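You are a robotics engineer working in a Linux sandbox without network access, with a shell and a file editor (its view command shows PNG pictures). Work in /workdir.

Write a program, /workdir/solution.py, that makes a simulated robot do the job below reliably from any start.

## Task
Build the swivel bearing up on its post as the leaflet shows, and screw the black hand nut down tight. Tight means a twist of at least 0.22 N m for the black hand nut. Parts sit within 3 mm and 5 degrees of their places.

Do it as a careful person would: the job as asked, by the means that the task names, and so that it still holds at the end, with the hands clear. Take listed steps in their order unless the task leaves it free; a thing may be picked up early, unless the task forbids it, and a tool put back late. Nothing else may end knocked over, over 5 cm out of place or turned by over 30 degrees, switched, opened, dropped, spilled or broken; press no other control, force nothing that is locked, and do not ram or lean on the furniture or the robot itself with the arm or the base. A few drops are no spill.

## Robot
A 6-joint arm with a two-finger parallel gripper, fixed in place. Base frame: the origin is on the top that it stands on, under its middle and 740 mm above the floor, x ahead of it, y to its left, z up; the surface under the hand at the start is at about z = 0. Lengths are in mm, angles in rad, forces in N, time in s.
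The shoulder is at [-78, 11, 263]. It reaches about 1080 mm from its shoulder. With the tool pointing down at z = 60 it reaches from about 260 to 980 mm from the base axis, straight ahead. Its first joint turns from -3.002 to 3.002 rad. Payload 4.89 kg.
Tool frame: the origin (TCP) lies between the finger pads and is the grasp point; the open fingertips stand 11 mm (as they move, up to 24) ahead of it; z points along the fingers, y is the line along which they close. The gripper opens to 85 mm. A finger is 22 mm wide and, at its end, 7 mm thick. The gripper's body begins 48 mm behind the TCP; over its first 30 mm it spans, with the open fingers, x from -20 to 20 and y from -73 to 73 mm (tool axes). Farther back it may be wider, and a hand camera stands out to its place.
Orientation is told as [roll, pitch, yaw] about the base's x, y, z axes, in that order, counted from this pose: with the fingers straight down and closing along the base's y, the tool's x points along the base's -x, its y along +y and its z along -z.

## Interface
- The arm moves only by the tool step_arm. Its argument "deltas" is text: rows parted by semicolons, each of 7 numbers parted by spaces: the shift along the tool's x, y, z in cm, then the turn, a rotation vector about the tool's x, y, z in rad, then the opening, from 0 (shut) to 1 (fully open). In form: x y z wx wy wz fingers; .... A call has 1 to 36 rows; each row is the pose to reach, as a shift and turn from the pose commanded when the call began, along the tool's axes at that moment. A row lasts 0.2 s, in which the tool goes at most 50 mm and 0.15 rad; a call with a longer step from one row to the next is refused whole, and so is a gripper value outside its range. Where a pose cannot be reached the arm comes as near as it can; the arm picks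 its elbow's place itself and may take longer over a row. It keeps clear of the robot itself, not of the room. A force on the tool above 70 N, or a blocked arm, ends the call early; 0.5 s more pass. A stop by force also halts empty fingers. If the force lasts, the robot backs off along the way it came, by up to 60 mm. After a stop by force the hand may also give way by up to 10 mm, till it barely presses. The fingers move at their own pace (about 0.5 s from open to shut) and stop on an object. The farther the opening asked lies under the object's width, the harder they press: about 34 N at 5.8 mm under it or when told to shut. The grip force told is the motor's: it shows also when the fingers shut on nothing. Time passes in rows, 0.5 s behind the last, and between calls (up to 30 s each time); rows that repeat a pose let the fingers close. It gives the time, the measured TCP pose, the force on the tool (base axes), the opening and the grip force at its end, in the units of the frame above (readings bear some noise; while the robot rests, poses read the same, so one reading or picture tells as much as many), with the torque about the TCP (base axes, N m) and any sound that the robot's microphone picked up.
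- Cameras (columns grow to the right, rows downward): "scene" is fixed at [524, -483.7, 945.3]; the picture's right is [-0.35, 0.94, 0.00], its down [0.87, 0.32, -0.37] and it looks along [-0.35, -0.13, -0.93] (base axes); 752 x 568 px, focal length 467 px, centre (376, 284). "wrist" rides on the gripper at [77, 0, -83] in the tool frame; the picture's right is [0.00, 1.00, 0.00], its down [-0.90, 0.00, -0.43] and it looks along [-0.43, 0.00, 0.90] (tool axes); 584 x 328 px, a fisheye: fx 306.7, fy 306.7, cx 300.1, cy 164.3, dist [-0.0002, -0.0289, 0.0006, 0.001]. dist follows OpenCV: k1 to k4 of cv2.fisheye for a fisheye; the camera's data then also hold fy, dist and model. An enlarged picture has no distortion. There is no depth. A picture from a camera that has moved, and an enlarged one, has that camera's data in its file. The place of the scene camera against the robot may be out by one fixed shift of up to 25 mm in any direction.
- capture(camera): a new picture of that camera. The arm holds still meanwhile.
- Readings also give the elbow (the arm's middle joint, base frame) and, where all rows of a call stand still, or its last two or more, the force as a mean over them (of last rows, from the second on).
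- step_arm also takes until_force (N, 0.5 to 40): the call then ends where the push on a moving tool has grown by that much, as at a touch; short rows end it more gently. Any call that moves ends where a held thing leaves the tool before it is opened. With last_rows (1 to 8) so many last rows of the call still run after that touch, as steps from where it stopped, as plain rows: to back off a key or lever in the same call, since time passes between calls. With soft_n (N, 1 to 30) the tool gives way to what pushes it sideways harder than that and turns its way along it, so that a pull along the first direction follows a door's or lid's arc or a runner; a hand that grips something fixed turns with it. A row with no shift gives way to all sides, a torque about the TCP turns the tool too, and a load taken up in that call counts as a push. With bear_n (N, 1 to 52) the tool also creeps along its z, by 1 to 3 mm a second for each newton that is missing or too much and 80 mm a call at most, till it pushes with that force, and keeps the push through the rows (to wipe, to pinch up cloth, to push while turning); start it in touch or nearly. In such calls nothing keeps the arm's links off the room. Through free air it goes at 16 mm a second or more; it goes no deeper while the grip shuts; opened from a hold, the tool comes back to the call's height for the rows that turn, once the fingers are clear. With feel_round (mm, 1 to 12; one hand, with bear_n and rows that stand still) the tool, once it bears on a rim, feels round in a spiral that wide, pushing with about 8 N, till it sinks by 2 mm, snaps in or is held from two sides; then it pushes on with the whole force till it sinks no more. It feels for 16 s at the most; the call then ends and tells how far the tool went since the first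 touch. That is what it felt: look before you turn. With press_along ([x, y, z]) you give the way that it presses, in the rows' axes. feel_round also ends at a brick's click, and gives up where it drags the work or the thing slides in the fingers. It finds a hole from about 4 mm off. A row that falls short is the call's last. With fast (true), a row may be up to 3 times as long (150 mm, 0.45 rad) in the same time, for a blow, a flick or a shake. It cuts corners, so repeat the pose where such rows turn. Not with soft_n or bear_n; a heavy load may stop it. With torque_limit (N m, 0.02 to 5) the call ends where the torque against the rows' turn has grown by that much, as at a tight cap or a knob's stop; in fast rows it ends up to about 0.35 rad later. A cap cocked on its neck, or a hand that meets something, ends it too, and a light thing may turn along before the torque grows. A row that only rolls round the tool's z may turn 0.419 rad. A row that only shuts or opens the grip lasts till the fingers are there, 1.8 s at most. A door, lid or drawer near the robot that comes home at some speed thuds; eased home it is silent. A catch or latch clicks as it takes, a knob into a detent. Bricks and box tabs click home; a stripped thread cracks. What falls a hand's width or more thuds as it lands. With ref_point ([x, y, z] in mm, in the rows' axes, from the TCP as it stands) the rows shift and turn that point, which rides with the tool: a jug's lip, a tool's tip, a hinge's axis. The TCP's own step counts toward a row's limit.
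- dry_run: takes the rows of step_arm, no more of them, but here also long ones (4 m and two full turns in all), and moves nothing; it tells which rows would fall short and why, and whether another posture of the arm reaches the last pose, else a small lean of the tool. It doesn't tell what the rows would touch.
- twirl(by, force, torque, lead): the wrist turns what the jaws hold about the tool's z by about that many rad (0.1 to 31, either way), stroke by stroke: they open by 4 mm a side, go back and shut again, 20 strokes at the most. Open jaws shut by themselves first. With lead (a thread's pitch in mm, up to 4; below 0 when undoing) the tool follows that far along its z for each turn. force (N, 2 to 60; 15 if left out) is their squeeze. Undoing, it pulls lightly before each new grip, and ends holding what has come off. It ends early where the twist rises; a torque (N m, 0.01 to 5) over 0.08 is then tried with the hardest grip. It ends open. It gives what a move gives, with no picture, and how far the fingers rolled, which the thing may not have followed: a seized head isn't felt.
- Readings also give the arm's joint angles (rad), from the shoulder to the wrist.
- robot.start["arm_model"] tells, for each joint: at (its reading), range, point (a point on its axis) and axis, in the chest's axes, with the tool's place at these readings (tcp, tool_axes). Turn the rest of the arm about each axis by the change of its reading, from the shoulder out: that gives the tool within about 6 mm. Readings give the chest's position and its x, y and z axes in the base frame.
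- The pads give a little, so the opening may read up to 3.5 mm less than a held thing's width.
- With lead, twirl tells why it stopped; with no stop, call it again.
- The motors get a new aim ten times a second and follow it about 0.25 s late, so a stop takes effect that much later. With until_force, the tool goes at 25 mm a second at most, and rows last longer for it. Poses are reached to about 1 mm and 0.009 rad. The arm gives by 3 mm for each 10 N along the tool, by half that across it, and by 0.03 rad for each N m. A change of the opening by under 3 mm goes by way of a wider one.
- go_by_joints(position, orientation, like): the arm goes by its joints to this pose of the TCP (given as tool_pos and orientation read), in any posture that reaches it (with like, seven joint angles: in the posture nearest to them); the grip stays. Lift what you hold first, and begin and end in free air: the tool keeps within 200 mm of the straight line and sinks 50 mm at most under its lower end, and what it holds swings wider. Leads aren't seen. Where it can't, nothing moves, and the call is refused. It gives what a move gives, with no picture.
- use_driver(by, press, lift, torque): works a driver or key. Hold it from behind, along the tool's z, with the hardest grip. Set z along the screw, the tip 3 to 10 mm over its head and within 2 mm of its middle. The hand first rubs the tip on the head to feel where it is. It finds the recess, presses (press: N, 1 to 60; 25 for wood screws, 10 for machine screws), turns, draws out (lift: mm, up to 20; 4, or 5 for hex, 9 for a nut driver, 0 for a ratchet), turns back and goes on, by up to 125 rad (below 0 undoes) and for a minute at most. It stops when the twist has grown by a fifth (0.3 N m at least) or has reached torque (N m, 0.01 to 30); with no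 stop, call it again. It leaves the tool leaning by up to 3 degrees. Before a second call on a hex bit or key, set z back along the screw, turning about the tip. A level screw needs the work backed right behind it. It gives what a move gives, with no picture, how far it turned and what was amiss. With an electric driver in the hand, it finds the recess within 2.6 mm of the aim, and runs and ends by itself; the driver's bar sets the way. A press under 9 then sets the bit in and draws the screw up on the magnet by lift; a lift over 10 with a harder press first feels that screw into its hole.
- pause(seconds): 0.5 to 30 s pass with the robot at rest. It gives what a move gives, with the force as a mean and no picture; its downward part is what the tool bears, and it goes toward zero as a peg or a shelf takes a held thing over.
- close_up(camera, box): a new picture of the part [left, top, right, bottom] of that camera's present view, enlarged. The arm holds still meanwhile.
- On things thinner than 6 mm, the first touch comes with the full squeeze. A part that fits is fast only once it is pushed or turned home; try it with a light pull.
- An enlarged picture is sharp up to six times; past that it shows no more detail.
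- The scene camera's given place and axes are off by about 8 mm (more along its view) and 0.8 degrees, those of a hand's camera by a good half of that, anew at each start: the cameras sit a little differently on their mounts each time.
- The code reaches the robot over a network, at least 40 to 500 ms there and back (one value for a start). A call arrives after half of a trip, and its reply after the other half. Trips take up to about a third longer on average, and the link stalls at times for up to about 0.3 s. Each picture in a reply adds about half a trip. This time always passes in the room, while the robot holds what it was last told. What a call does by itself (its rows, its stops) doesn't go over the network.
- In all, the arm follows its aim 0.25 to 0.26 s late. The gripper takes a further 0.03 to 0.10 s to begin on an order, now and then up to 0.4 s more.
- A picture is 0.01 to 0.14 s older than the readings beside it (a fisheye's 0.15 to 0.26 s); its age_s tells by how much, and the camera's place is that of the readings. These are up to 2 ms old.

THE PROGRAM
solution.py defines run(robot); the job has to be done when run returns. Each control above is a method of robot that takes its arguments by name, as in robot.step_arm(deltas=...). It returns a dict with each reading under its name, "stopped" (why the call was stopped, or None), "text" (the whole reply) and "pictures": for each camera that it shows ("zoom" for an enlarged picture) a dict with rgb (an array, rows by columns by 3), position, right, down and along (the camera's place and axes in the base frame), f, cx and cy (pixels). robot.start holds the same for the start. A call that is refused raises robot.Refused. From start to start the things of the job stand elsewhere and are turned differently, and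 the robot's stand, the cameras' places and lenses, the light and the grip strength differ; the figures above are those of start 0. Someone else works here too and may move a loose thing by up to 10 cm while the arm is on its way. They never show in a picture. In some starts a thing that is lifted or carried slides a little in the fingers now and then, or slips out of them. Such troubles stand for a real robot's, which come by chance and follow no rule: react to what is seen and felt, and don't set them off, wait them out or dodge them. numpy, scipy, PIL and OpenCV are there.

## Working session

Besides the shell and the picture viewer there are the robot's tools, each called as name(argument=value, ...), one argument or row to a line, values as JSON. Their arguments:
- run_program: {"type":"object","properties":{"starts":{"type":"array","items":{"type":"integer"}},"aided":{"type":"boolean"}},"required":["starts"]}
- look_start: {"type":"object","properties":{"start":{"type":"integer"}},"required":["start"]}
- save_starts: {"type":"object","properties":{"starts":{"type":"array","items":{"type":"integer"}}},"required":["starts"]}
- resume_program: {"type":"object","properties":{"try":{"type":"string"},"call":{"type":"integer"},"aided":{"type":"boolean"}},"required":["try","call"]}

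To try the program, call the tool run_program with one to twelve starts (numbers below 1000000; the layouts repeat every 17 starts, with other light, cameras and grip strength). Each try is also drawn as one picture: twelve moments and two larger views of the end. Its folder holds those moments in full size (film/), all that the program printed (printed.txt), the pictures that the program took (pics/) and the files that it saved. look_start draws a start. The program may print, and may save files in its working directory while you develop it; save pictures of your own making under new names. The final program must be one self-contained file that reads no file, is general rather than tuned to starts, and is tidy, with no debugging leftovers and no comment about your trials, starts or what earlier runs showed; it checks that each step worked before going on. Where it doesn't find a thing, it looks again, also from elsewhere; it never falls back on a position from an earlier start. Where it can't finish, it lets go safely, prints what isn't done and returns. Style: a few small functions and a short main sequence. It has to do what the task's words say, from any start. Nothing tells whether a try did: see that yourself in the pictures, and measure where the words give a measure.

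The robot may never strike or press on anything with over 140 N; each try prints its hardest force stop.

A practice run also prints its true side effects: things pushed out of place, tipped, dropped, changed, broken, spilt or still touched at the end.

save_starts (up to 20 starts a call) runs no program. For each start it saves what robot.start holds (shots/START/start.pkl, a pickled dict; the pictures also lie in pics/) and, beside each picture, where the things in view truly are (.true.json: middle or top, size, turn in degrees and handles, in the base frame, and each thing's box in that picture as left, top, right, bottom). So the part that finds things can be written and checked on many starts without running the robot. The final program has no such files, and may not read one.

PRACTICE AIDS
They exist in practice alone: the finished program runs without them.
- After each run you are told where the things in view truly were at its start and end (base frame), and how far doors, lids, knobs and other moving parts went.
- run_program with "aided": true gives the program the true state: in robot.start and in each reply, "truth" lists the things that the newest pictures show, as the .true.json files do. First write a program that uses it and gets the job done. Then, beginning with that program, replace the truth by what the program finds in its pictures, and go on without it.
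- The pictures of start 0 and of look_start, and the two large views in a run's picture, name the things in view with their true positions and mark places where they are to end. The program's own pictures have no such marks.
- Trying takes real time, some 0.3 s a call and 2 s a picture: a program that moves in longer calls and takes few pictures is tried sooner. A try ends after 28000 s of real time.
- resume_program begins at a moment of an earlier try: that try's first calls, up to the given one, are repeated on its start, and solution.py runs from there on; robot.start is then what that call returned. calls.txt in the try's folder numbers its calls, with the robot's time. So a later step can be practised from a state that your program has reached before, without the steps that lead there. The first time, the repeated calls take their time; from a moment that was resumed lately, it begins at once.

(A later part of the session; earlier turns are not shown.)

```bash
cd /workdir/src && cat c_vision.py
```

```text
# ------------------------------------------------------------------ vision

class Picture:
    def __init__(self, data, correction=Pose()):
        self.given = Pose(data['position'], np.column_stack([data[k] for k in ('right', 'down', 'along')]))
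        self.camera = self.given @ correction
        self.f, self.centre, self.lens = data['f'], [data['cx'], data['cy']], data.get('dist')
        self.rgb = np.float32(data['rgb'])
        self.soft = cv2.GaussianBlur(255 * (self.rgb / 255) ** 0.7, (0, 0), 1.0)

    def pixel(self, points):
        own = self.camera.local(points)
        if self.lens is None:
            return own[..., :2] / np.maximum(own[..., 2:], 1) * self.f + self.centre
        t = np.arctan2(norm(own[..., :2]), own[..., 2])[..., None]
        bent = t * np.polyval([*self.lens[::-1], 1], t * t)
        return unit(own[..., :2]) * bent * self.f + self.centre

    def shows(self, points):
        pixels = self.pixel(points)
        return ((pixels > 1) & (pixels < np.array(self.rgb.shape[1::-1]) - 1)).all(-1)

    def sample(self, image, points):
        pixels = np.float32(np.clip(self.pixel(points) - 0.5, -9, 9999))
        return cv2.remap(image, pixels, None, cv2.INTER_LINEAR, borderMode=cv2.BORDER_REPLICATE)

    def grain(self, point):
        """The size of a pixel at this point."""
        return norm(point - self.camera.p) / self.f

    def edge_field(self, points, step):
        """Edge directions on a grid of points, as complex doubled angles of length 0 to 1."""
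        blur = max(0.3, 0.4 * step / self.grain(points.mean((0, 1))))
        patch = self.sample(cv2.GaussianBlur(self.soft, (0, 0), blur), points)
        field = ((cv2.Sobel(patch, -1, 1, 0) + 1j * cv2.Sobel(patch, -1, 0, 1)) ** 2).sum(2) / 64
        return field / (abs(field) + 60) * self.shows(points)


def matches(field, pattern_for, options):
    """For each option's pattern, best first: its score, its shift from the field's middle, the option."""
    size = [fft.next_fast_len(len(field))] * 2
    spectrum, found = fft.fft2(np.complex64(field), size), []
    for option in options:
        pattern = np.complex64(pattern_for(option))
        span = len(field) - len(pattern) + 1
        scores = fft.ifft2(spectrum * fft.fft2(pattern, size).conj()).real[:span, :span]
        row, column = divmod(scores.argmax(), span)
        found.append((scores.max(), (column * X + row * Y) - (span // 2) * (X + Y), option))
    return sorted(found, key=lambda match: -match[0])


def search(picture, shape, middle, axes, reach):
    """The likeliest poses with one of these sets of axes, shifted across the view by up to reach."""
    eye, half = picture.camera.p, int(1.15 * shape.size)
    sight = Pose(middle, toward(unit(eye - middle)))

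    def outline(R):
        points, normals, _ = shape.seen_from(eye, Pose(middle, R))
        own, normals = sight.local(points), normals @ sight.R
        cells = own[:, :2] / (1 - own[:, 2:] / norm(eye - middle))
        columns, rows = np.clip(np.round(cells).astype(int) + half, 0, 2 * half).T
        pattern = np.zeros((2 * half + 1, 2 * half + 1), complex)
        pattern[rows, columns] = (normals[:, 0] + 1j * normals[:, 1]) ** 2
        return pattern / abs(pattern).sum() - (pattern != 0) * pattern.sum() / abs(pattern).sum() ** 2
    found = matches(picture.edge_field(sight(grid(half + reach, 1)), 1), outline, axes)
    unlike = [match for match in found[4:] if angle(match[2][:, 2], found[0][2][:, 2]) > 0.6]
    upright = [match for match in found[4:] if match[2][2, 2] > 0.8]
    return [Thing(shape, Pose(sight(shift), R)) for score, shift, R in found[:4] + unlike[:2] + upright[:2] if score > 0.2]


def edge_offsets(picture, points, normals, reach):
    """How far along its normal each point's nearest edge lies, and its weight (0 to 1)."""
    step = max(0.7 * picture.grain(points[0]), 0.12)
    ticks = np.arange(-int(reach / step) - 3, int(reach / step) + 4) * step
    values = picture.sample(picture.soft, points[:, None] + normals[:, None] * ticks[:, None])
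    slope = norm(values[:, 2:] - values[:, :-2])
    inner, ticks = slope[:, 1:-1], ticks[2:-2]
    peak = (inner >= slope[:, 2:]) & (inner > slope[:, :-2]) & (inner > 2.5)
    each = np.arange(len(points))
    k = (peak * np.sqrt(inner) * np.exp(-1.5 * (ticks / reach) ** 2)).argmax(1)
    before, top, after = slope[each, k], slope[each, k + 1], slope[each, k + 2]
    offset = ticks[k] + step * 0.5 * (before - after) / np.minimum(before - 2 * top + after, -1e-6)
    offset = np.where(peak[each, k], offset, 0)
    weight = peak[each, k] * np.minimum(top / 10, 1) / (1 + (offset / (0.4 * reach)) ** 2)
    return offset, weight * picture.shows(points)


FREE = (0.1, 0.1, 0.1, 100, 100, 100)
UPRIGHT = (0.1, 0.1, 1e5, 1e8, 1e8, 100)


def refine(pictures, thing, stiffness=FREE, keep=None, calibrate=False):
    """Fits a thing's pose to the pictures' edges; with calibrate, the camera's mount too.

    stiffness holds back shifts and turns about the thing's own axes; keep picks the edge points.
    """
    pose = thing.pose
    brake = np.diag([*stiffness, *([0.1] * 3 + [1e4] * 3 if calibrate else [1e14] * 6)])
    for reach in (3, 2.5, 2, 1.5, 1.5, 1, 1, 0.8, 0.8):
        normal, pull = brake.copy(), np.zeros(12)
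        for picture in pictures:
            camera = picture.camera
            points, normals, _ = thing.shape.seen_from(camera.p, pose)
            offset, weight = edge_offsets(picture, points, normals, reach)
            weight = weight * keep(points) if keep else weight
            slopes = np.hstack([normals @ pose.R, np.cross(points - pose.p, normals) @ pose.R,
                                -normals @ camera.R, -np.cross(points - camera.p, normals) @ camera.R])
            normal += slopes.T @ (slopes * weight[:, None])
            pull += slopes.T @ (weight * offset)
        change = np.linalg.solve(normal, pull)
        pose = pose @ Pose(change[:3], turn(change[3:6]))
        for picture in pictures if calibrate else []:
            picture.camera = picture.camera @ Pose(change[6:9], turn(change[9:]))
    return Thing(thing.shape, pose, np.mean([rate(p, thing.shape, pose, keep) for p in pictures]))


def rate(picture, shape, pose, keep=None):
    """How well a part at this pose explains the picture (0 to 1): bore and rim, in all directions."""
    points, normals, _ = shape.seen_from(picture.camera.p, pose)
    offset, weight = edge_offsets(picture, points, normals, 1.2)
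    along = unit(np.cross(normals, picture.camera.p - points))
    steps = np.stack([normals, -normals, along, -along], 1) * 0.8 * picture.grain(pose.p)
    values = picture.sample(picture.soft, (points + normals * offset[:, None])[:, None] + steps)
    across, lengthwise = norm(values[:, ::2] - values[:, 1::2]).T ** 2
    kept = (keep(points) if keep else np.ones(len(points))) + 1e-9
    weight = weight * kept * np.maximum(across - lengthwise, 0) / (across + lengthwise + 1e-6)
    in_bore = norm(pose.local(points)[:, :2]) < shape.bore + 2
    bore, rim = ((weight[k].sum() + 9 * weight.sum() / kept.sum()) / (kept[k].sum() + 9) for k in (in_bore, ~in_bore))
    share = weight / (weight.sum() + 1e-6)
    parallel = abs(share @ (normals @ picture.camera.R @ [1, 1j, 0]) ** 2)
    one_sided = norm((share - kept / kept.sum()) @ unit(picture.pixel(points) - picture.pixel(pose.p)))
    return np.sqrt(bore * rim) * (1 - parallel ** 2 - 2 * one_sided ** 2)


def looks_like(picture, shape, pose):
    """Whether the faces have the part's colour, and show balls only on the cage."""
    faces = shape.seen_from(picture.camera.p, pose)[2]
    r, g, b = picture.sample(picture.rgb, faces[None])[0].T + 3
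    around = picture.sample(picture.rgb, (pose.p + 1.5 * shape.size * spokes(24))[None])[0] + 3
    dark = np.mean(r + g + b < 0.75 * np.percentile(around.sum(1), 70))
    top = shape.half * np.sign(pose.local(picture.camera.p)[2])
    track = picture.sample(picture.soft, pose(17.3 * spokes(60) + top * Z)[None])[0]
    balls = norm(abs(np.exp(10j * circle(60)) @ track)) / 60
    checks = {NUT: dark > 0.45, HUB: dark > 0.45, RACE: balls < 8, CAGE: balls > 4}
    return checks.get(shape, True) and (np.mean(b > 1.7 * r) > 0.4) == (shape is BLUE)


@lru_cache(maxsize=None)
def leanings(shape, most=np.pi):
    """Sets of axes that the part may have, leaning by at most so much."""
    most = min(most, np.pi if shape.sided else 1.7)
    axes = [toward(turn(Z * t) @ turn(Y * lean) @ Z)
            for lean in np.arange(0, most + 0.01, np.pi / 14)
            for t in circle(int(28 * np.sin(lean)) + 1)]
    return np.array([R @ turn(Z * spin) for R in axes for spin in ((0, 0.26, 0.52) if shape.lobes else (0,))])


def fits(pictures, guesses, **options):
    """Fits of these guesses, and of the best ones again after a slight tilt, since double edges mislead."""
    first = sorted((refine(pictures, guess, **options) for guess in guesses), key=lambda thing: -thing.score)
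    seeds = dict.fromkeys(first[:1] + [t for t in first if t.pose.axis[2] > 0.8][:1])
    return first + [refine(pictures, Thing(t.shape, t.pose @ Pose(R=turn(0.14 * way))), **options)
                    for t in seeds if t.score > 0.25 for way in spokes(5)]


def locate(picture, shape, middle, axes, reach, **options):
    return best(fits([picture], search(picture, shape, middle, axes, reach), **options))


def best(things, least=0.25):
    return max((t for t in things if t and t.score > least), key=lambda thing: thing.score, default=None)


def round_spots(picture, middle, radius):
    """Places near the table where edges run in all directions, the clearest first."""
    points = grid(1.3 * radius, 1.5) + middle
    field = picture.edge_field(points, 1.5)
    disc = np.float32(norm(grid(28, 1.5)) < 28)
    disc /= disc.sum()
    total, *parts = (cv2.filter2D(part, -1, disc) for part in (abs(field), field.real, field.imag))
    strength = total - np.hypot(*parts)
    strength = cv2.GaussianBlur(strength, (0, 0), 4)
    peak = (strength == cv2.dilate(strength, np.ones((17, 17)))) & (strength > 0.06)
    return points[peak][np.argsort(-strength[peak])]


def likeliest(picture, things, highest=31):
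    """The best of these fits that looks right and could rest so; upright ones are likelier."""
    things = [Thing(t.shape, t.pose, t.score * (0.85 if t.shape.sided and t.pose.axis[2] < 0.7 else 1)) for t in things
              if -0.045 * norm(t.pose.p - picture.camera.p) < t.shape.foot(t.pose) < highest]
    return best(t for t in things if t.score > 0.25 and looks_like(picture, t.shape, t.pose))


def identify(picture, spot, shapes, wanted=None):
    """The part of these shapes that fits best at a spot, or None; the wanted one may lie any way up."""
    guesses = [search(picture, shape, on_level(picture.camera.p, spot, min(shape.half, 22) + 9),
                      leanings(shape, np.pi if shape in (HUB, wanted) else 0.7), 24) for shape in shapes]
    return likeliest(picture, fits([picture], sum(guesses, [])))


def find_pattern(picture, feature, pattern, around, reach, yaws, step):
    """Where a level pattern, up to 700 across, best matches a feature of the colours."""
    points = grid(350 + reach, step) + around
    field = feature(*(picture.sample(picture.rgb, points) + 3).transpose(2, 0, 1)) * picture.shows(points)

    def cells(R):
        values = pattern(*(grid(350, step) @ R)[..., :2].transpose(2, 0, 1))
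        return values / abs(values).sum()
    score, shift, R = matches(field, cells, [turn(Z * yaw) for yaw in yaws])[0]
    return score, Pose(around + shift * step, R)


def find_board(picture, around, reach, yaws, step):
    """The green board; its y runs from the post's side to the leaflet's."""
    def green(r, g, b):
        return np.clip((np.log(g * g / (r * b)) - 0.17) / 0.06, -1, 1) * (b < 1.1 * g) - (b >= 1.1 * g)

    def board(x, y):
        edge = np.maximum(abs(x) - 296, abs(y) - 121)
        plate = (abs(x) < 65) & (abs(y + 35) < 55)
        return np.clip(-edge / step, -1, 1) * (edge < 25) - 2.0 * plate
    return find_pattern(picture, green, board, around * (X + Y) + MAT * Z, reach, yaws, step)


def find_leaflet(picture, board):
    """The middle of the leaflet's foot line; its y runs away from the board."""
    def cream(r, g, b):
        return np.log(r) + 2 * np.log(r / b)

    def paper(r, g, b):
        return np.clip(cream(r, g, b) - table, 0, 0.3)

    def foot(x, y):
        sheet = (abs(x) < 210) & (y > 0) & (y < 15)
        beside = (abs(x) < 260) & (y > -21) & (y < 15) & ~sheet
        return sheet / sheet.sum() - beside / beside.sum()
    behind = picture.sample(picture.rgb, board(np.linspace([[-300, 142, -MAT]], [[300, 142, -MAT]], 40)))
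    table = np.median(cream(*(behind + 3).T))
    yaws = np.arctan2(board.R[1, 0], board.R[0, 0]) + np.arange(-0.15, 0.15, 0.015)
    found = [find_pattern(picture, paper, foot, board([x, 185, -MAT]), 50, yaws, 3) for x in (-180, -90, 0, 90, 180)]
    return max(found, key=lambda match: match[0])[1]
```

```bash
cd /workdir/src && cat d_arm.py e_bench.py
```

```text
# ----------------------------------------------------------------- the arm

DOWN = np.diag([-1.0, 1.0, -1.0])
SHOULDER = np.array([60.0, 0.0, 263.0])
LOWEST = np.array([-2.9, -1.6, 0.15, -1.1, 0.45, -3.0])
HIGHEST = np.array([2.9, 1.9, 2.82, 4.7, 2.7, 3.0])
SIGHT = unit(np.array([-0.28, 0.0, 0.96]))  # a line of sight clear of the fingers, in the tool's axes


def skeleton(q):
    """The elbow, the three wrist joints and the tool's pose at these joint angles."""
    out, side = turn(Z * q[0]).T[:2]
    elbow = SHOULDER + 7 * side + 425 * (np.sin(q[1]) * out + np.cos(q[1]) * Z)
    first = elbow + 392 * (np.sin(q[1] + q[2]) * out + np.cos(q[1] + q[2]) * Z)
    pitch = q[1] + q[2] - q[3]
    link = np.cos(pitch) * out - np.sin(pitch) * Z
    second = first + 127 * side
    third = second + 100 * link
    z = np.cos(q[4]) * side - np.sin(q[4]) * np.cross(link, side)
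    x = -np.cos(q[5]) * link - np.sin(q[5]) * np.cross(z, link)
    return elbow, first, second, third, Pose(third + 242 * z, np.column_stack([x, np.cross(z, x), z]))


def joints_for(pose):
    """The joint angles for a tool pose in the working posture, or None if it is out of reach."""
    z, x = pose.axis, pose.R[:, 0]
    third = pose.p - 242 * z - SHOULDER
    if norm(third[:2]) < 170:
        return None
    swing = np.arctan2(third[1], third[0]) - np.arcsin(134 / norm(third[:2]))
    out, side = turn(Z * swing).T[:2]
    pitch = np.arctan2(-z @ out, -z[2])
    link = np.cos(pitch) * out - np.sin(pitch) * Z
    first = third - 100 * link
    cos = ((first @ out) ** 2 + first[2] ** 2 - 425 ** 2 - 392 ** 2) / (2 * 425 * 392)
    bend = np.arccos(np.clip(cos, -1, 1))
    lift = np.arctan2(first @ out, first[2]) - np.arctan2(392 * np.sin(bend), 425 + 392 * cos)
    q = np.array([swing, lift, bend, lift + bend - pitch, angle(z, side),
                  np.arctan2(-x @ np.cross(z, link), -x @ link)])
    return q if (q > LOWEST).all() and (q < HIGHEST).all() else None


def joint_way(start, end):
    """Tool poses along which all joints turn evenly, without the first one."""
    poses = [skeleton(q)[-1] for q in np.linspace(start, end, 13)]
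    most = max(max(norm(a.p - b.p) / 42, angle(a.R, b.R) / 0.13) for a, b in zip(poses, poses[1:]))
    return [skeleton(q)[-1] for q in np.linspace(start, end, int(12 * most) + 2)[1:]]


def fingertip(width):
    """How far the fingertips stand ahead of the TCP at this opening."""
    return 11 + 0.92 * (np.sqrt(57.15 ** 2 - (width / 2 - 4.6) ** 2) - 42.8)


@lru_cache(maxsize=None)
def hand_balls(width):
    """Balls (x, y, z, radius) that cover the hand and its camera, in the tool's frame."""
    pad, tip = width / 2, fingertip(width)
    finger = [(pad, 0), (pad + 7, 0), (pad, 8), (pad, 18), (pad, 28), (pad, 37),
              (pad + 14, 7), (pad + 15, 20), (pad + 17, 33)]
    links = [(pad + 12, tip - 46), (pad + 22, tip - 56), (pad / 2 + 41, -62), (pad / 2 + 40, -84)]
    balls = [(x, s * y, tip - back, 0) for y, back in finger for x in (-11, 0, 11) for s in (-1, 1)]
    balls += [(x, s * y, z, 12) for y, z in links for x in (-9, 9) for s in (-1, 1)]
    balls += [(x, y, z, 13) for x in (-9, 0, 9) for y in (-36, -18, 0, 18, 36) for z in (-58, -76, -94)]
    balls += [(32 * np.cos(t), 32 * np.sin(t), -108, 9) for t in circle(10)]
    balls += [(-47, y, z, 15) for y in (-8, 8) for z in (-92, -110)]
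    balls += [(0, 0, -135, 42), (0, 0, -165, 42), (0, 0, -200, 45), (84, 0, -100, 26), (55, 0, -120, 18)]
    return np.array(balls)


class Arm:
    def __init__(self, robot):
        self.robot, self.opening, self.correction, self.refused = robot, 85.0, Pose(), []
        self.note(robot.start)
        self.wrist = Picture(robot.start['pictures']['wrist'])
        self.mount = self.pose.inverse() @ self.wrist.given

    def note(self, reading):
        """Takes over a reply's readings; returns why the call stopped, if it did."""
        self.pose = Pose(reading['tool_pos'], Rotation.from_euler('xyz', reading['orientation']).as_matrix() @ DOWN)
        self.joints = np.delete(reading['joint angles'], 2)
        self.width, self.force = reading['width'], np.array(reading['ft_force'])
        if reading['stopped']: say('  stop', reading['stopped'][:70], self.pose.p, self.force, self.width)  # dbg
        return reading['stopped']

    def rows(self, poses):
        rows, twist = [], np.zeros(3)
        for step in [self.pose.inverse() @ pose for pose in poses]:
            short = Rotation.from_matrix(step.R).as_rotvec()
            twist = min(short, short - 2 * np.pi * unit(short), key=lambda v: norm(v - twist))
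            rows.append([*step.p / 10, *twist, self.opening / 85])
        return ';'.join(' '.join('%.5f' % value for value in row) for row in rows)

    def follow(self, poses, **options):
        for first in range(0, len(poses), 36):
            stopped = self.note(self.robot.step_arm(deltas=self.rows(poses[first:first + 36]), **options))
            if stopped:
                return stopped

    def move(self, goal):
        return self.follow(line(self.pose, goal) + [goal] * 2)

    def creep(self, goal, force):
        """Moves slowly, and stops at a touch."""
        return self.follow(line(self.pose, goal, 4) + [goal], until_force=force)

    def holds(self, shape):
        return self.opening < shape.width and -5 < self.width - shape.width < 3

    def set_fingers(self, opening):
        self.opening = opening
        self.follow([self.pose] * 4)

    def can_follow(self, poses):
        """Whether the robot itself finds this way in reach and clear of its own body."""
        try:
            text = self.robot.dry_run(deltas=self.rows(poses[::-1][::len(poses) // 36 + 1][::-1]))['text']
        except self.robot.Refused:
            text = 'fall short'
        if 'fall short' in text:
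            say('  dry', poses[-1].p, text[25:70])  # dbg
            self.refused = self.refused[-60:] + [poses[-1]]
        return 'fall short' not in text

    def was_refused(self, pose):
        return any(angle(pose.R, old.R) < 0.19 and norm(pose.p - old.p) < 12 for old in self.refused)

    def travel_cost(self, pose):
        q = joints_for(pose)
        return np.inf if q is None else np.abs(q - self.joints) @ [1, 1, 1, 0.5, 0.5, 0.5]

    def capture(self):
        return Picture(self.robot.capture(camera='wrist')['pictures']['wrist'], self.correction)

    def zoom(self, point, radius):
        self.wrist.camera = self.pose @ self.mount @ self.correction
        half = np.clip(radius / self.wrist.grain(point), 45, 150)
        middle = np.clip(self.wrist.pixel(point), half, np.array(self.wrist.rgb.shape[1::-1]) - half)
        box = [int(v) for v in (*(middle - half), *(middle + half))]
        return Picture(self.robot.close_up(camera='wrist', box=box)['pictures']['zoom'], self.correction)

    def unfold(self):
        """Lifts the hand over everything on the bench, in the working posture."""
        q, wanted = self.joints, joints_for(self.pose)
        if wanted is not None and np.abs(q - wanted).max() < 0.2:
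            self.move(self.pose + Z * max(0, 380 - self.pose.p[2]))
            return
        for swing in (q[0], 0.45):
            self.follow(joint_way(self.joints, [swing, -1.1, 0.95, -0.15, np.pi / 2, q[5]]))
        home = [0.45, -0.45, 1.9, 1.45, np.pi / 2, 0]
        goal = skeleton(home)[-1]
        self.note(self.robot.go_by_joints(
            position=goal.p.tolist(), orientation=Rotation.from_matrix(goal.R @ DOWN).as_euler('xyz').tolist(),
            like=np.insert(home, 2, 0).tolist()))


# --------------------------------------------------------------- the bench

class Bench:
    """What is known to stand on the table, and the room that it leaves the arm."""

    def __init__(self):
        self.board = self.leaflet = self.post = None
        self.loose, self.built, self.views = [], [], []

    def on_post(self, height):
        return self.post.pose.p * (X + Y) + height * Z

    def from_leaflet(self, points):
        x, y, z = np.moveaxis(self.leaflet.local(points), -1, 0)
        return np.max([0.5 * z - 0.866 * y - 5, abs(x) - 222, z - 270, y - 200], 0)

    def distance(self, points):
        """The distance of each point from the nearest thing."""
        gaps = [box_distance(points, (17, -40, 87), (138, 175, 14)),  # the robot's stand
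                drum_distance(points - (60, 0, 0), 80, 0, 335),
                drum_distance(points - (-80, -170, 0), 30, 0, 2000)]
        if self.board is None:
            return np.min(gaps + [points[..., 2] - 290], 0)
        own = self.board.local(points) + MAT * Z
        gaps += [own[..., 2], 580 + own[..., 0], 380 - own[..., 1],  # table and walls
                 box_distance(own, 0, (301, 126, MAT)),
                 box_distance(own, (0, -35, 0), (67, 57, MAT + 18)),  # the post's plate and bolts
                 drum_distance(own - (-220, 50, 0), 13, 0, STAND_TOP),  # the washer's stand
                 self.from_leaflet(points)]
        gaps += [thing.distance(points) for thing in [self.post] + self.built]
        gaps += [thing.distance(points) - 3 for thing in self.loose]
        return np.min(gaps, 0)

    def room(self, pose, width, load=None, shifts=0 * X):
        """The gaps left round the fingers and round the rest of the arm at this tool pose, for each shift."""
        q = joints_for(pose)
        if q is None:
            return np.full((2, *shifts.shape[:-1]), -99.0)
        elbow, first, second, third, _ = skeleton(q)
        links = np.vstack([np.linspace(elbow, first, 8), np.linspace(first, second, 3), third])
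        balls = hand_balls(round(width, 1))
        if load:
            balls = np.vstack([balls, [*load.pose.p, load.shape.size]])
        radii = np.r_[balls[:, 3], [45] * len(links)]
        gaps = self.distance(np.vstack([pose(balls[:, :3]), links]) + shifts[..., None, :]) - radii
        return np.array([gaps[..., radii == 0].min(-1), gaps[..., radii > 0].min(-1)])

    def in_sight(self, eye, points, spare):
        """For each point, whether its line of sight is free up to the last stretch."""
        reach = np.arange(spare, norm(eye - points).min(initial=900), 8)
        way = points[:, None] + unit(eye - points)[:, None] * reach[:, None]
        return (self.board is None) | (self.distance(way).min(1) > 0)

    def route(self, start, goal, width, load=None):
        """A free way for the tool: up, across by the joints and down. None if there is none."""
        ends = [self.room(pose, width, load).min() for pose in (start, goal)]
        for outward, height in product((0, 120), (0, 130, 220, 300, 380)):
            up, over = (pose + Z * max(0, height - pose.p[2]) + outward * unit((pose.p - SHOULDER) * (X + Y))
                        for pose in (start, goal))
            first, last = joints_for(up), joints_for(over)
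            if first is None or last is None:
                continue
            legs = [(line(start, up), min(ends[0] - 1, 15)), (joint_way(first, last), min(*ends, 25) - 1),
                    (line(over, goal), min(ends[1] - 1, 15))]
            if all(self.room(pose, width, load).min() >= least for leg, least in legs for pose in leg):
                return [pose for leg, _ in legs for pose in leg]

    def relist(self, things):
        """Keeps the best sightings: one for a place, and no more of a shape than there are."""
        self.loose = []
        for thing in sorted(things, key=lambda t: -t.score):
            count = sum(t.shape is thing.shape for t in self.built + self.loose)
            apart = all(norm(t.pose.p - thing.pose.p) > 26 for t in self.loose)
            if apart and thing.score > 0.2 and count < sum(shape is thing.shape for shape, _ in STACK):
                self.loose.append(thing)
```

```bash
cd /workdir/src && cat f_look.py g_handle.py h_main.py z_debug.py
```

```text
# ----------------------------------------------------------------- looking

TILES = [(250, -160, 0), (0, -170, 0), (-280, -160, 0), (-280, 70, 0), (0, 60, 0), (270, 60, 0)]
FAR_TILES = [(x, y, 0) for x in (-450, 450) for y in (-270, 0, 250)] + [(-150, -300, 0), (150, -300, 0)]


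def go_to_first(arm, bench, options, load=None):
    """Goes to the first tool pose that can be reached, and returns its option, or None.

    Each option is a list of poses: the one to go to, then those that must be possible from there.
    """
    for poses in islice((poses for poses in options if not arm.was_refused(poses[-1])), 80):
        way = bench.route(arm.pose, poses[0], arm.width if load else max(arm.width, arm.opening), load)
        if way and arm.can_follow(way + poses[1:]):
            if not arm.follow(way + [poses[0]] * 3) and norm(arm.pose.p - poses[0].p) < 10:
                return poses
            if load:
                return None


def aim(arm, bench, point, radius, distance, slant, unlike=(), aside=0.0, across=0 * X):
    """Points the camera at the place round a point: at about this slant, unlike earlier pictures.

    With aside, the place comes to lie that far to one side of the picture;
    with across, the picture's long side keeps near that direction.
    """
    sight = toward(unit(SIGHT + aside * Y))
    wanted = point + np.array([0 * X] + [turn(Z * t) @ X * radius * k for t in circle(6) for k in (0.3, 0.7)])
    views = []
    for lean in sorted({0.0, 0.25, 0.5, 0.75, 1.0, slant}):
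        for bearing in circle(12 if lean else 1):
            ray = turn(Z * bearing) @ turn(Y * lean) @ Z
            eye = point + ray * distance
            cost = 4 * abs(lean - slant) - 12 * bench.in_sight(eye, wanted, np.clip(radius, 45, 90)).mean()
            cost += sum(4 * np.exp(-3 * angle(ray, unit(old.camera.p - point))) for old in unlike)
            for roll in circle(12):
                R = toward(ray) @ turn(Z * roll) @ DOWN @ sight.T
                pose = Pose(eye - R @ arm.mount.p, R)
                alike = sum(np.exp(-angle(R @ arm.mount.R, old.camera.R)) for old in unlike)
                awkward = angle(pose.axis, -Z) + 2 * abs(R[:, 0] @ across) + 0.4 * arm.travel_cost(pose)
                views.append((cost + 4 * alike + awkward, pose))
    views = [pose for cost, pose in sorted(views, key=lambda view: view[0]) if np.isfinite(cost)]
    return go_to_first(arm, bench, ([pose] for pose in views if bench.room(pose, arm.opening).min() > 20))


def overview(arm, bench):
    """A picture of the whole board from above, and the board's pose in it."""
    scene = Picture(arm.robot.start['pictures']['scene'])
    score, board = find_board(scene, 400 * X, 700, circle(60), 10)
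    places = [board.p] * bool(score > 0.1) + [turn(Z * bearing) @ X * 420 for bearing in (-0.4, -1.1, 0.4, 1.1)]
    for _ in range(6):
        place = places.pop(0) if places else 400 * X
        if aim(arm, bench, place, 300, 720, 0, across=board.R[:, 0]):
            picture = arm.capture()
            score, board = find_board(picture, place, 500, circle(90), 8)
            if score < 0.6: say('wrist board', score, board.p)  # dbg
            if score > 0.5 and picture.shows(board([[-280, 0, 0], [280, 0, 0], [0, 200, 0]])).all():
                return picture, board
            places = [board.p] * bool(score > 0.2) + places
    raise Stuck('the board was not found')


def measure_post(arm, bench):
    """Measures the post from several sides, and with it how the camera sits on the hand."""
    pictures, slopes, misses = [], [], []
    middle = bench.post.pose.p
    for distance, aside in [(330, 0), (240, 0.6), (240, -0.6), (220, 0), (280, 0.5), (280, -0.5), (260, 0), (300, 0)]:
        if len(pictures) < 5 and aim(arm, bench, middle, 90, distance, 0.6, pictures, aside):
            picture = arm.zoom(middle, 90)
            seen = locate(picture, POST, middle, [np.eye(3)], 30)
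            if not seen or seen.score < 0.35: say('post', seen and seen.score)  # dbg
            if seen:
                pictures.append(picture)
                R, ray = picture.camera.R, seen.pose.p - picture.camera.p
                slopes += [np.r_[n[:2], -n @ R, -np.cross(ray, n) @ R] for n in np.eye(3)]
                misses += list(seen.pose.p - middle)
    if len(pictures) < 3:
        raise Stuck('the post was not found')
    slopes = np.array(slopes)
    change = np.linalg.solve(slopes.T @ slopes + np.diag([0.01] * 5 + [1e4] * 3), slopes.T @ misses)
    for picture in pictures:
        picture.camera = picture.camera @ Pose(change[2:5], turn(change[5:]))
    bench.post = refine(pictures, Thing(POST, Pose(middle + [*change[:2], 0])), UPRIGHT, calibrate=True)
    arm.correction = pictures[0].given.inverse() @ pictures[0].camera
    say('POST', bench.post.score, bench.post.pose.p, arm.correction.p, np.degrees(Rotation.from_matrix(arm.correction.R).as_rotvec()))  # dbg


def map_bench(arm, bench):
    """Finds the board, the leaflet and the post."""
    picture, board = overview(arm, bench)
    yaw = np.arctan2(board.R[1, 0], board.R[0, 0])

    def fit_board():
        picture.camera = picture.given @ arm.correction
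        bench.board = find_board(picture, board.p, 24, yaw + np.arange(-0.08, 0.08, 0.004), 2)[1]
        bench.leaflet = find_leaflet(picture, bench.board)
    fit_board()
    bench.post = Thing(POST, Pose(bench.board([0, -35, POST.half])))
    measure_post(arm, bench)
    fit_board()
    bench.board += bench.post.pose.p - bench.board([0, -35, POST.half])


def scan(arm, bench, place, wanted=None, close=False):
    """Lists the parts round a place anew, each time from elsewhere; returns the picture and the wanted part."""
    place, radius = place * (X + Y) + 15 * Z, 115 if close else 190
    unlike = [picture for at, picture in bench.views if norm(at - place) < 30][-3:]
    if not aim(arm, bench, place, 30 if close else radius, 2.6 * radius, 0.5, unlike):
        return None, None
    picture = arm.zoom(place, radius)
    bench.views.append((place, picture))
    eye, earlier, bench.loose = picture.camera.p, bench.loose, []
    spots = round_spots(picture, place, radius)
    shapes = dict.fromkeys(shape for shape, _ in STACK[len(bench.built):])
    seen = [identify(picture, spot, shapes, wanted) for spot in spots[bench.in_sight(eye, spots, 20)]]
    seen = [t for t in seen if t and bench.from_leaflet(on_level(eye, t.pose.p, 13)) > 0
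            and norm((t.pose.p - bench.post.pose.p)[:2]) > 30]
    for thing in earlier:
        if any(norm(t.pose.p - thing.pose.p) < 26 for t in seen):
            thing.score *= 0.8
        elif norm(thing.pose.p - place) < 0.8 * radius and bench.in_sight(eye, thing.pose.p[None], 10)[0]:
            thing.score *= 0.4
    bench.relist(earlier + seen)
    return picture, best([t for t in seen if t.shape is wanted and norm(t.pose.p - place) < 150], 0.3)


def find(arm, bench, shape, near):
    """A loose part of this shape, and the close picture that shows it."""
    places = [near] + sorted(bench.board(TILES + FAR_TILES), key=lambda place: norm(place - near)) * 2
    while places:
        listed = best([t for t in bench.loose if t.shape is shape], 0)
        if not listed:
            scan(arm, bench, places.pop(0), shape)
            continue
        picture, thing = scan(arm, bench, listed.pose.p, shape, close=True)
        if thing:
            bench.loose = [t for t in bench.loose if norm(t.pose.p - thing.pose.p) > 26]
            return thing, picture
        say('  not there', shape.name, listed.pose.p, listed.score)  # dbg
        bench.loose = [t for t in bench.loose if t is not listed]
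        places = [listed.pose.p] * bool(listed.score > 0.16) + places[:-1]
    raise Stuck(f'the {shape.name} was not found')


def look_at_post(arm, bench, shape, height):
    """The part as it sits on the post, at its height or above, and the picture; None if no view shows it."""
    def unhidden(points):
        return bench.in_sight(pictures[-1].camera.p, points, 2)
    pictures, found, middle = [], None, bench.on_post((height + POST_TOP) / 2)
    for slant in (0.75, 0.5, 0.75):
        if aim(arm, bench, middle, 45, 240, slant, pictures):
            pictures.append(arm.zoom(middle, 85))
            seen = [locate(pictures[-1], shape, bench.on_post(z), leanings(shape, 0.25), 10, keep=unhidden)
                    for z in np.arange(height, POST_TOP + shape.half + 12, 14)]
            for thing in filter(None, seen):  # move it along the line of sight to the post's axis
                ray = thing.pose.p - pictures[-1].camera.p
                thing.pose += ray * np.clip((middle - thing.pose.p)[:2] @ ray[:2] / (ray[:2] @ ray[:2]), -0.05, 0.05)
            seen = best([t for t in seen if t and norm((t.pose.p - middle)[:2]) < 7 and t.pose.p[2] > height - 4], 0.35)
            say('  on post', *([seen.score, seen.pose.p - bench.on_post(height), np.degrees(angle(seen.pose.axis, Z))] if seen else [None]))  # dbg
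            found = (seen, pictures[-1]) if seen else found
            if seen and seated(seen, height):
                break
    return found


def seated(thing, height):
    return abs(thing.pose.p[2] - height) < 3 and norm(thing.pose.axis[:2]) < 0.09


# ---------------------------------------------------------------- handling

STEEPEST = 1.3  # the most that the hand may lean while it holds a part upright


@lru_cache(maxsize=None)
def grips(shape, pitch):
    """Places for the TCP in the part's frame when the hand leans so against it, and how poor each hold is."""
    R, tip = turn(Y * pitch) @ DOWN, fingertip(shape.width)
    length = np.ptp(shape.band[:, 2])
    balls, places, costs = hand_balls(shape.width + 3), [], []
    for side, depth in product((0, -4, 4, -7, 7), np.arange(-21, 16, 1.0 if length < 10 else 3.0)):
        tool = Pose(shape.band.mean(0) - R @ [side, 0, tip - depth], R)
        x, _, z = tool.local(shape.band).T
        hold = np.mean((abs(x) < 9.5) & (z < tip) & (z > tip - 34)) * length / min(length, 24)
        free = (Thing(shape, Pose()).distance(tool(balls[:, :3])) - balls[:, 3]).min() > 0.9
        if free and hold > 0.35:
            places.append(tool.p)
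            costs.append(4 * max(1 - hold, 0) + (1.0 if shape is NUT else 0.08) * abs(side) + 0.02 * abs(depth))
    return np.reshape(places, (-1, 3)), np.array(costs)


def stances(arm, thing):
    """Ways for the hand to stand to a part, the simplest first: (cost, the part's pose, pitch)."""
    shape, found = thing.shape, []
    axis = thing.pose.axis if norm(thing.pose.axis[:2]) > 0.06 else Z * np.sign(thing.pose.axis[2])
    for sign, roll, pitch in product((1,) if shape.sided else (1, -1), circle(24), circle(32) - np.pi):
        part = Pose(thing.pose.p, toward(sign * axis) @ turn(Z * roll))
        tool = part @ Pose(R=turn(Y * pitch) @ DOWN)
        tilt = angle(tool.axis, -Z)
        if tilt < 1.2:
            later = abs(pitch) if abs(pitch) < STEEPEST else abs(abs(pitch) - np.pi / 2)
            detours = 2 * (abs(pitch) > STEEPEST) + (shape is NUT and abs(pitch) > 0.1)
            edge_on = max(0, 0.6 - abs(unit(tool(arm.mount.p) - part.p) @ part.axis))
            found.append((4 * detours + later + 0.6 * tilt + 1.5 * (later ** 2 + tilt ** 2) + 2.5 * edge_on
                          + 0.3 * arm.travel_cost(tool), part, pitch))
    return sorted((stance for stance in found if np.isfinite(stance[0])), key=lambda stance: stance[0])


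def best_grasp(bench, shape, part, pitch):
    """The best grasp in this stance that has room: (cost, [the poses before and at it], opening)."""
    places, costs = grips(shape, pitch)
    tool, shifts = part @ Pose(R=turn(Y * pitch) @ DOWN), places @ part.R.T
    if len(places) and bench.room(tool + shifts[costs.argmin()], shape.width)[1] > -15:
        shut = bench.room(tool, shape.width, shifts=shifts)
        for spare, penalty in ((28, 0), (18, 0.4), (8, 1.5)):
            fingers, bulk = np.minimum(shut, bench.room(tool, min(shape.width + spare, 85), shifts=shifts))
            total = np.where((fingers > 0.7) & (bulk > 2), costs + penalty + 0.1 * np.maximum(20 - bulk, 0), np.inf)
            grasp, opening = tool + shifts[total.argmin()], shape.width + min(spare, 18)
            ways = np.array([lift * Z - back * tool.axis for lift in (0, 12) for back in range(0, 80, 10)])
            if np.isfinite(total.min()) and bench.room(grasp, opening, shifts=ways).min() > 0.5:
                yield total.min(), [grasp + -70 * tool.axis, grasp], opening


def grasps(arm, bench, thing):
    """Ways to take a part, the best first; the fingers' opening is set for each."""
    queue = []
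    for least, part, pitch in stances(arm, thing) + [(np.inf, None, None)]:
        while queue and queue[0][0] < least + 0.7:
            _, poses, arm.opening = queue.pop(0)
            if not arm.was_refused(poses[-1]):
                yield poses
        if part:
            queue += [(least + cost, *rest) for cost, *rest in best_grasp(bench, thing.shape, part, pitch)]
            queue.sort(key=lambda option: option[0])


def close_in(arm, bench, thing, picture):
    """Stands before a part and measures it again; returns it and the pose to grip it, or None."""
    shape = thing.shape
    for _ in range(3):
        if not go_to_first(arm, bench, grasps(arm, bench, thing)):
            say('  no grasp')  # dbg
            break
        near = arm.zoom(thing.pose.p, 60)
        guesses = search(near, shape, thing.pose.p, leanings(shape), 20) + [thing]
        seen, both = (likeliest(near, fits(views, guesses), POST_TOP + 9) for views in ([near], [picture, near]))
        if not seen or seen.score < 0.35:
            say('  gone', seen and seen.score)  # dbg
            break
        thing = both if both and rate(near, shape, both.pose) > 0.8 * seen.score else seen
        tell(arm, '  near', thing, seen)  # dbg
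        for before, grasp in grasps(arm, bench, thing):
            if norm(before.p - arm.pose.p) > 25 or angle(before.R, arm.pose.R) > 0.3:
                break
            if arm.can_follow(line(arm.pose, before) + [grasp]):
                arm.move(before)
                return thing, grasp
        picture = near
    return thing, None


def pick(arm, bench, thing, picture):
    """Grips a part and lifts it; returns it in the tool's frame, or None."""
    thing, grasp = close_in(arm, bench, thing, picture)
    if grasp:
        shape = thing.shape
        if arm.creep(grasp, 6):
            arm.move(arm.pose + -3 * grasp.axis)
        if norm(arm.pose.p - grasp.p) < 7:
            opening = arm.opening
            arm.set_fingers(shape.width - 9)
            say('  grip', arm.width, arm.pose.p - grasp.p, 'tilt', angle(grasp.axis, -Z), 'pitch', angle(grasp.axis, -thing.pose.axis), arm.force)  # dbg
            if arm.holds(shape):
                load = Thing(shape, arm.pose.inverse() @ thing.pose)
                threaded = norm((thing.pose.p - bench.post.pose.p)[:2]) < 10
                up = arm.pose + (12 + threaded * (POST_TOP - shape.foot(thing.pose))) * Z
                arm.follow(line(arm.pose, up, 6) + line(up, up + -60 * up.axis, 20))
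                return load
            arm.set_fingers(opening)
        arm.move(grasp + -70 * grasp.axis)
    bench.relist(bench.loose + [Thing(thing.shape, thing.pose, 0.25)])


def look_in_hand(arm, load):
    """The held part as it lies in the fingers now."""
    def off_pads(points):
        x, y, _ = arm.pose.local(points).T
        return (abs(y) < arm.width / 2 - 2) | (x > 14)
    guess = arm.pose @ load.pose
    picture = arm.zoom(guess.p, 50)
    seen = locate(picture, load.shape, guess.p, guess.R @ leanings(load.shape, 0.7), 15, keep=off_pads)
    if seen: tell(arm, '  hand', seen, Thing(load.shape, guess))  # dbg
    else: say('  hand: not seen')  # dbg
    return Thing(load.shape, arm.pose.inverse() @ seen.pose) if seen else load


def holding(arm, load, place, lean=0.0):
    """Tool poses that hold the part at a place, upright or leaning so much, the nearest first."""
    axis = load.pose.axis * (1 if load.shape.sided or load.pose.axis[2] < 0 else -1)
    axes = [turn(Z * yaw) @ toward(axis).T @ turn(Y * lean) for yaw in circle(24)]
    return sorted((Pose(place - R @ load.pose.p, R) for R in axes if -R[2, 2] > np.cos(STEEPEST)), key=arm.travel_cost)


def free_depth(bench, tool, width, most):
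    """How far the hand can go down from this pose, and open there."""
    depths = np.linspace(0, most, int(most) + 2)
    free = np.min([bench.room(tool, w, shifts=-np.outer(depths, Z)) for w in (width, width + 12)], (0, 1)) > 1
    return depths[max(np.cumprod(free).sum() - 1, 0)]


def let_go(arm, load, away):
    arm.set_fingers(load.shape.width + 12)
    arm.move(arm.pose + away)


def set_down(arm, bench, load):
    """Puts the held part on a free place, upright or else on its side, to be taken anew."""
    shape = load.shape
    places = bench.board([(x, y, z) for x in range(-240, 241, 40) for y, z in ((-70, 0), (0, 0), (70, 0), (-190, -MAT))])
    free = [p for p in places if bench.distance(p + 30 * Z + grid(50, 10)).min() > 17]
    free.sort(key=lambda p: norm(p - arm.pose.p) + 3 * max(0, 480 - norm(p)))
    options = ([tool, tool + -depth * Z] for lean in (0, np.pi / 2, -np.pi / 2) for place in free[:8]
               for depth in [70 - (shape.drums[0][0] if lean else shape.half)]
               for tool in holding(arm, load, place + 70 * Z, lean)
               if free_depth(bench, tool, shape.width, depth) > depth - 5)
    poses = go_to_first(arm, bench, options, load)
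    say('  set down', poses and poses[1].p)  # dbg
    if poses and arm.holds(shape):
        arm.creep(poses[1] + -15 * Z, 4)
        bench.relist(bench.loose + [Thing(shape, arm.pose @ load.pose, 0.5)])
        let_go(arm, load, 5 * Z - 70 * arm.pose.axis)


# ----------------------------------------------------------------- the job

def centre_over_post(arm, bench, load):
    """Holds the part upright over the post; returns it as it lies in the fingers, or None."""
    for _ in range(3):
        above = bench.on_post(POST_TOP + 20 + load.shape.half)
        depth = 36 if load.shape in (WASHER, NUT) else 60
        options = ([tool, tool + -depth * Z] for tool in holding(arm, load, above)
                   if free_depth(bench, tool, load.shape.width, depth) > depth - 11)
        if not (arm.holds(load.shape) and go_to_first(arm, bench, options, load) and arm.holds(load.shape)):
            return None
        load = look_in_hand(arm, load)
        axis = arm.pose.R @ load.pose.axis
        if norm(axis[:2]) < 0.2:
            R = toward(axis * np.sign(axis[2])).T @ arm.pose.R
            for height in (0, -12):
                arm.move(Pose(above + height * Z - R @ load.pose.p, R))
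            return load


def slide_on(arm, bench, load, height):
    """Lowers the part over the post as far as the hand has room, giving way to side forces."""
    start, rest = arm.pose, arm.force
    middle = start(load.pose.p)
    goal = start + (bench.on_post(middle[2]) - middle)
    goal += -free_depth(bench, goal, load.shape.width, middle[2] - height) * Z
    for _ in range(4):
        if not arm.creep(goal, 10) or arm.pose.p[2] < goal.p[2] + 2 or not arm.holds(load.shape):
            break
        say('  blocked', arm.pose.p - goal.p, arm.force - rest)  # dbg
        goal += 0.15 * (arm.force - rest) * (X + Y)
        arm.move(goal + (arm.pose.p[2] - goal.p[2] + 4) * Z)
    say('  slid', arm.pose(load.pose.p) - bench.on_post(height), arm.force - rest)  # dbg
    threaded = arm.pose.p[2] < goal.p[2] + 6
    if threaded:
        let_go(arm, load, (start.p[2] - arm.pose.p[2] + 15) * Z)
    else:
        arm.move(start + 12 * Z)
    return threaded


def screw_on(arm, bench, load, height):
    """Sets the nut on the thread and turns it until it is tight."""
    start = arm.pose
    arm.creep(start + (bench.on_post(height + 5) - start(load.pose.p)), 4)
    say('  nut touch', arm.pose(load.pose.p) - bench.on_post(height), arm.force)  # dbg
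    for _ in range(6):
        stopped = arm.note(arm.robot.twirl(by=20, torque=0.35, lead=1.75))
        say('  twirl', arm.pose.p - bench.on_post(height), arm.force)  # dbg
        if stopped:
            break
    arm.opening = NUT.width + 12
    let_go(arm, load, 60 * Z)
    return True


def fit(arm, bench, load, height):
    """Puts the held part on the post; returns whether it was left there."""
    for _ in range(4):
        held = centre_over_post(arm, bench, load)
        load = held or load
        if not held or load.shape is NUT and (norm(load.pose.p[:2]) > 2 or angle(load.pose.axis, -Z) > 0.07):
            break
        if (screw_on if load.shape is NUT else slide_on)(arm, bench, load, height):
            return True
    if arm.holds(load.shape):
        set_down(arm, bench, load)
    return False


def add_part(arm, bench, shape, height):
    """Fetches a part and builds it in, again and again until it is seen in its place."""
    near, on_post = bench.post.pose.p, None
    for _ in range(8):
        thing, picture = on_post or find(arm, bench, shape, near)
        tell(arm, shape.name, thing)  # dbg
        load = pick(arm, bench, thing, picture)
        placed = load and fit(arm, bench, load, height)
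        near = arm.pose.p
        on_post = (placed or on_post or near[2] > 100 and norm((near - bench.post.pose.p)[:2]) < 50) and look_at_post(arm, bench, shape, height)
        if on_post and seated(on_post[0], height):
            bench.built.append(Thing(shape, Pose(bench.on_post(height))))
            return
    raise Stuck(f'the {shape.name} could not be put in its place')


def run(robot):
    arm, bench = Arm(robot), Bench()
    try:
        arm.unfold()
        map_bench(arm, bench)
        for place in bench.board(TILES):
            scan(arm, bench, place)
        for shape, height in STACK:
            add_part(arm, bench, shape, height)
        print('The bearing is built and the nut is tight.')
    except Stuck as trouble:
        print(f'Stopped: {trouble}. Not done:', ', '.join(shape.name for shape, _ in STACK[len(bench.built):]))


import pickle, time
LOG = []; TRUE = {}; OUT = []
def fmt(a):
    return ' '.join('%.2f' % x if isinstance(x, (float, np.floating)) else '[' + ' '.join('%.2f' % v if np.abs(x).max() <= 1.01 else '%.1f' % v for v in x) + ']' if isinstance(x, np.ndarray) else str(x) for x in a)
def say(*a):
    OUT.append('%d %s' % (len(LOG), fmt(a)))
    open('notes.txt', 'w').write('\n'.join(OUT) + '\n')
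def tell(arm, label, thing, other=None):
    word = {RACE: 'race', CAGE: 'cage', WHITE: 'white', HUB: 'hub', BLUE: 'blue', WASHER: 'washer', NUT: 'nut'}[thing.shape]
    true = sorted((t for t in TRUE.get('now') or [] if word in t['name']), key=lambda t: norm(thing.pose.p - t['centre']))
    say(label, thing.score, thing.pose.p, 'lean %.0f' % np.degrees(angle(thing.pose.axis, Z)),
        *(['err', thing.pose.p - true[0]['centre'], 'true lean', true[0]['tilt']] if true else []),
        *(['vs', other.score, other.pose.p - thing.pose.p, '%.1f' % np.degrees(angle(thing.pose.axis, other.pose.axis))] if other else []))
class Spy:
    def __init__(self, robot): self.robot = robot; self.start = robot.start; self.Refused = robot.Refused; self.calls = 0
    def __getattr__(self, name):
        def call(**k):
            r = getattr(self.robot, name)(**k); self.calls += 1
            if r.get('truth'): TRUE['now'] = r['truth']['things'] if isinstance(r['truth'], dict) else r['truth']
            if 't' in r: TRUE['t'] = r['t']
            if name == 'twirl': say('   rolled', r.get('fingers rolled'), r.get('strokes'), r['stopped'], np.array(r['wrist_torque']))
            for l in r['text'].split('\n'):
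                if 'sound' in l or 'heard' in l: say('  SOUND', l)
            return r
        return call
_run = run
_zoom = Arm.zoom
def _logged(self, point, radius):
    p = _zoom(self, point, radius); LOG.append(dict(point=point, radius=radius, tool=(self.pose.p, self.pose.R), corr=(self.correction.p, self.correction.R), width=self.width, truth=TRUE.get('now'), call=self.robot.calls)); return p
Arm.zoom = _logged
_map = map_bench
def map_bench(arm, bench):
    _map(arm, bench)
    pickle.dump(dict(board=(bench.board.p, bench.board.R), leaflet=(bench.leaflet.p, bench.leaflet.R), post=bench.post.pose.p), open('bench.pkl', 'wb'))
def run(robot):
    spy = Spy(robot)
    try: _run(spy)
    finally:
        pickle.dump(LOG, open('log.pkl', 'wb')); print('cpu %.0f' % time.process_time(), 'calls', spy.calls, 'pics', len(LOG), 't', TRUE.get('t'))
```

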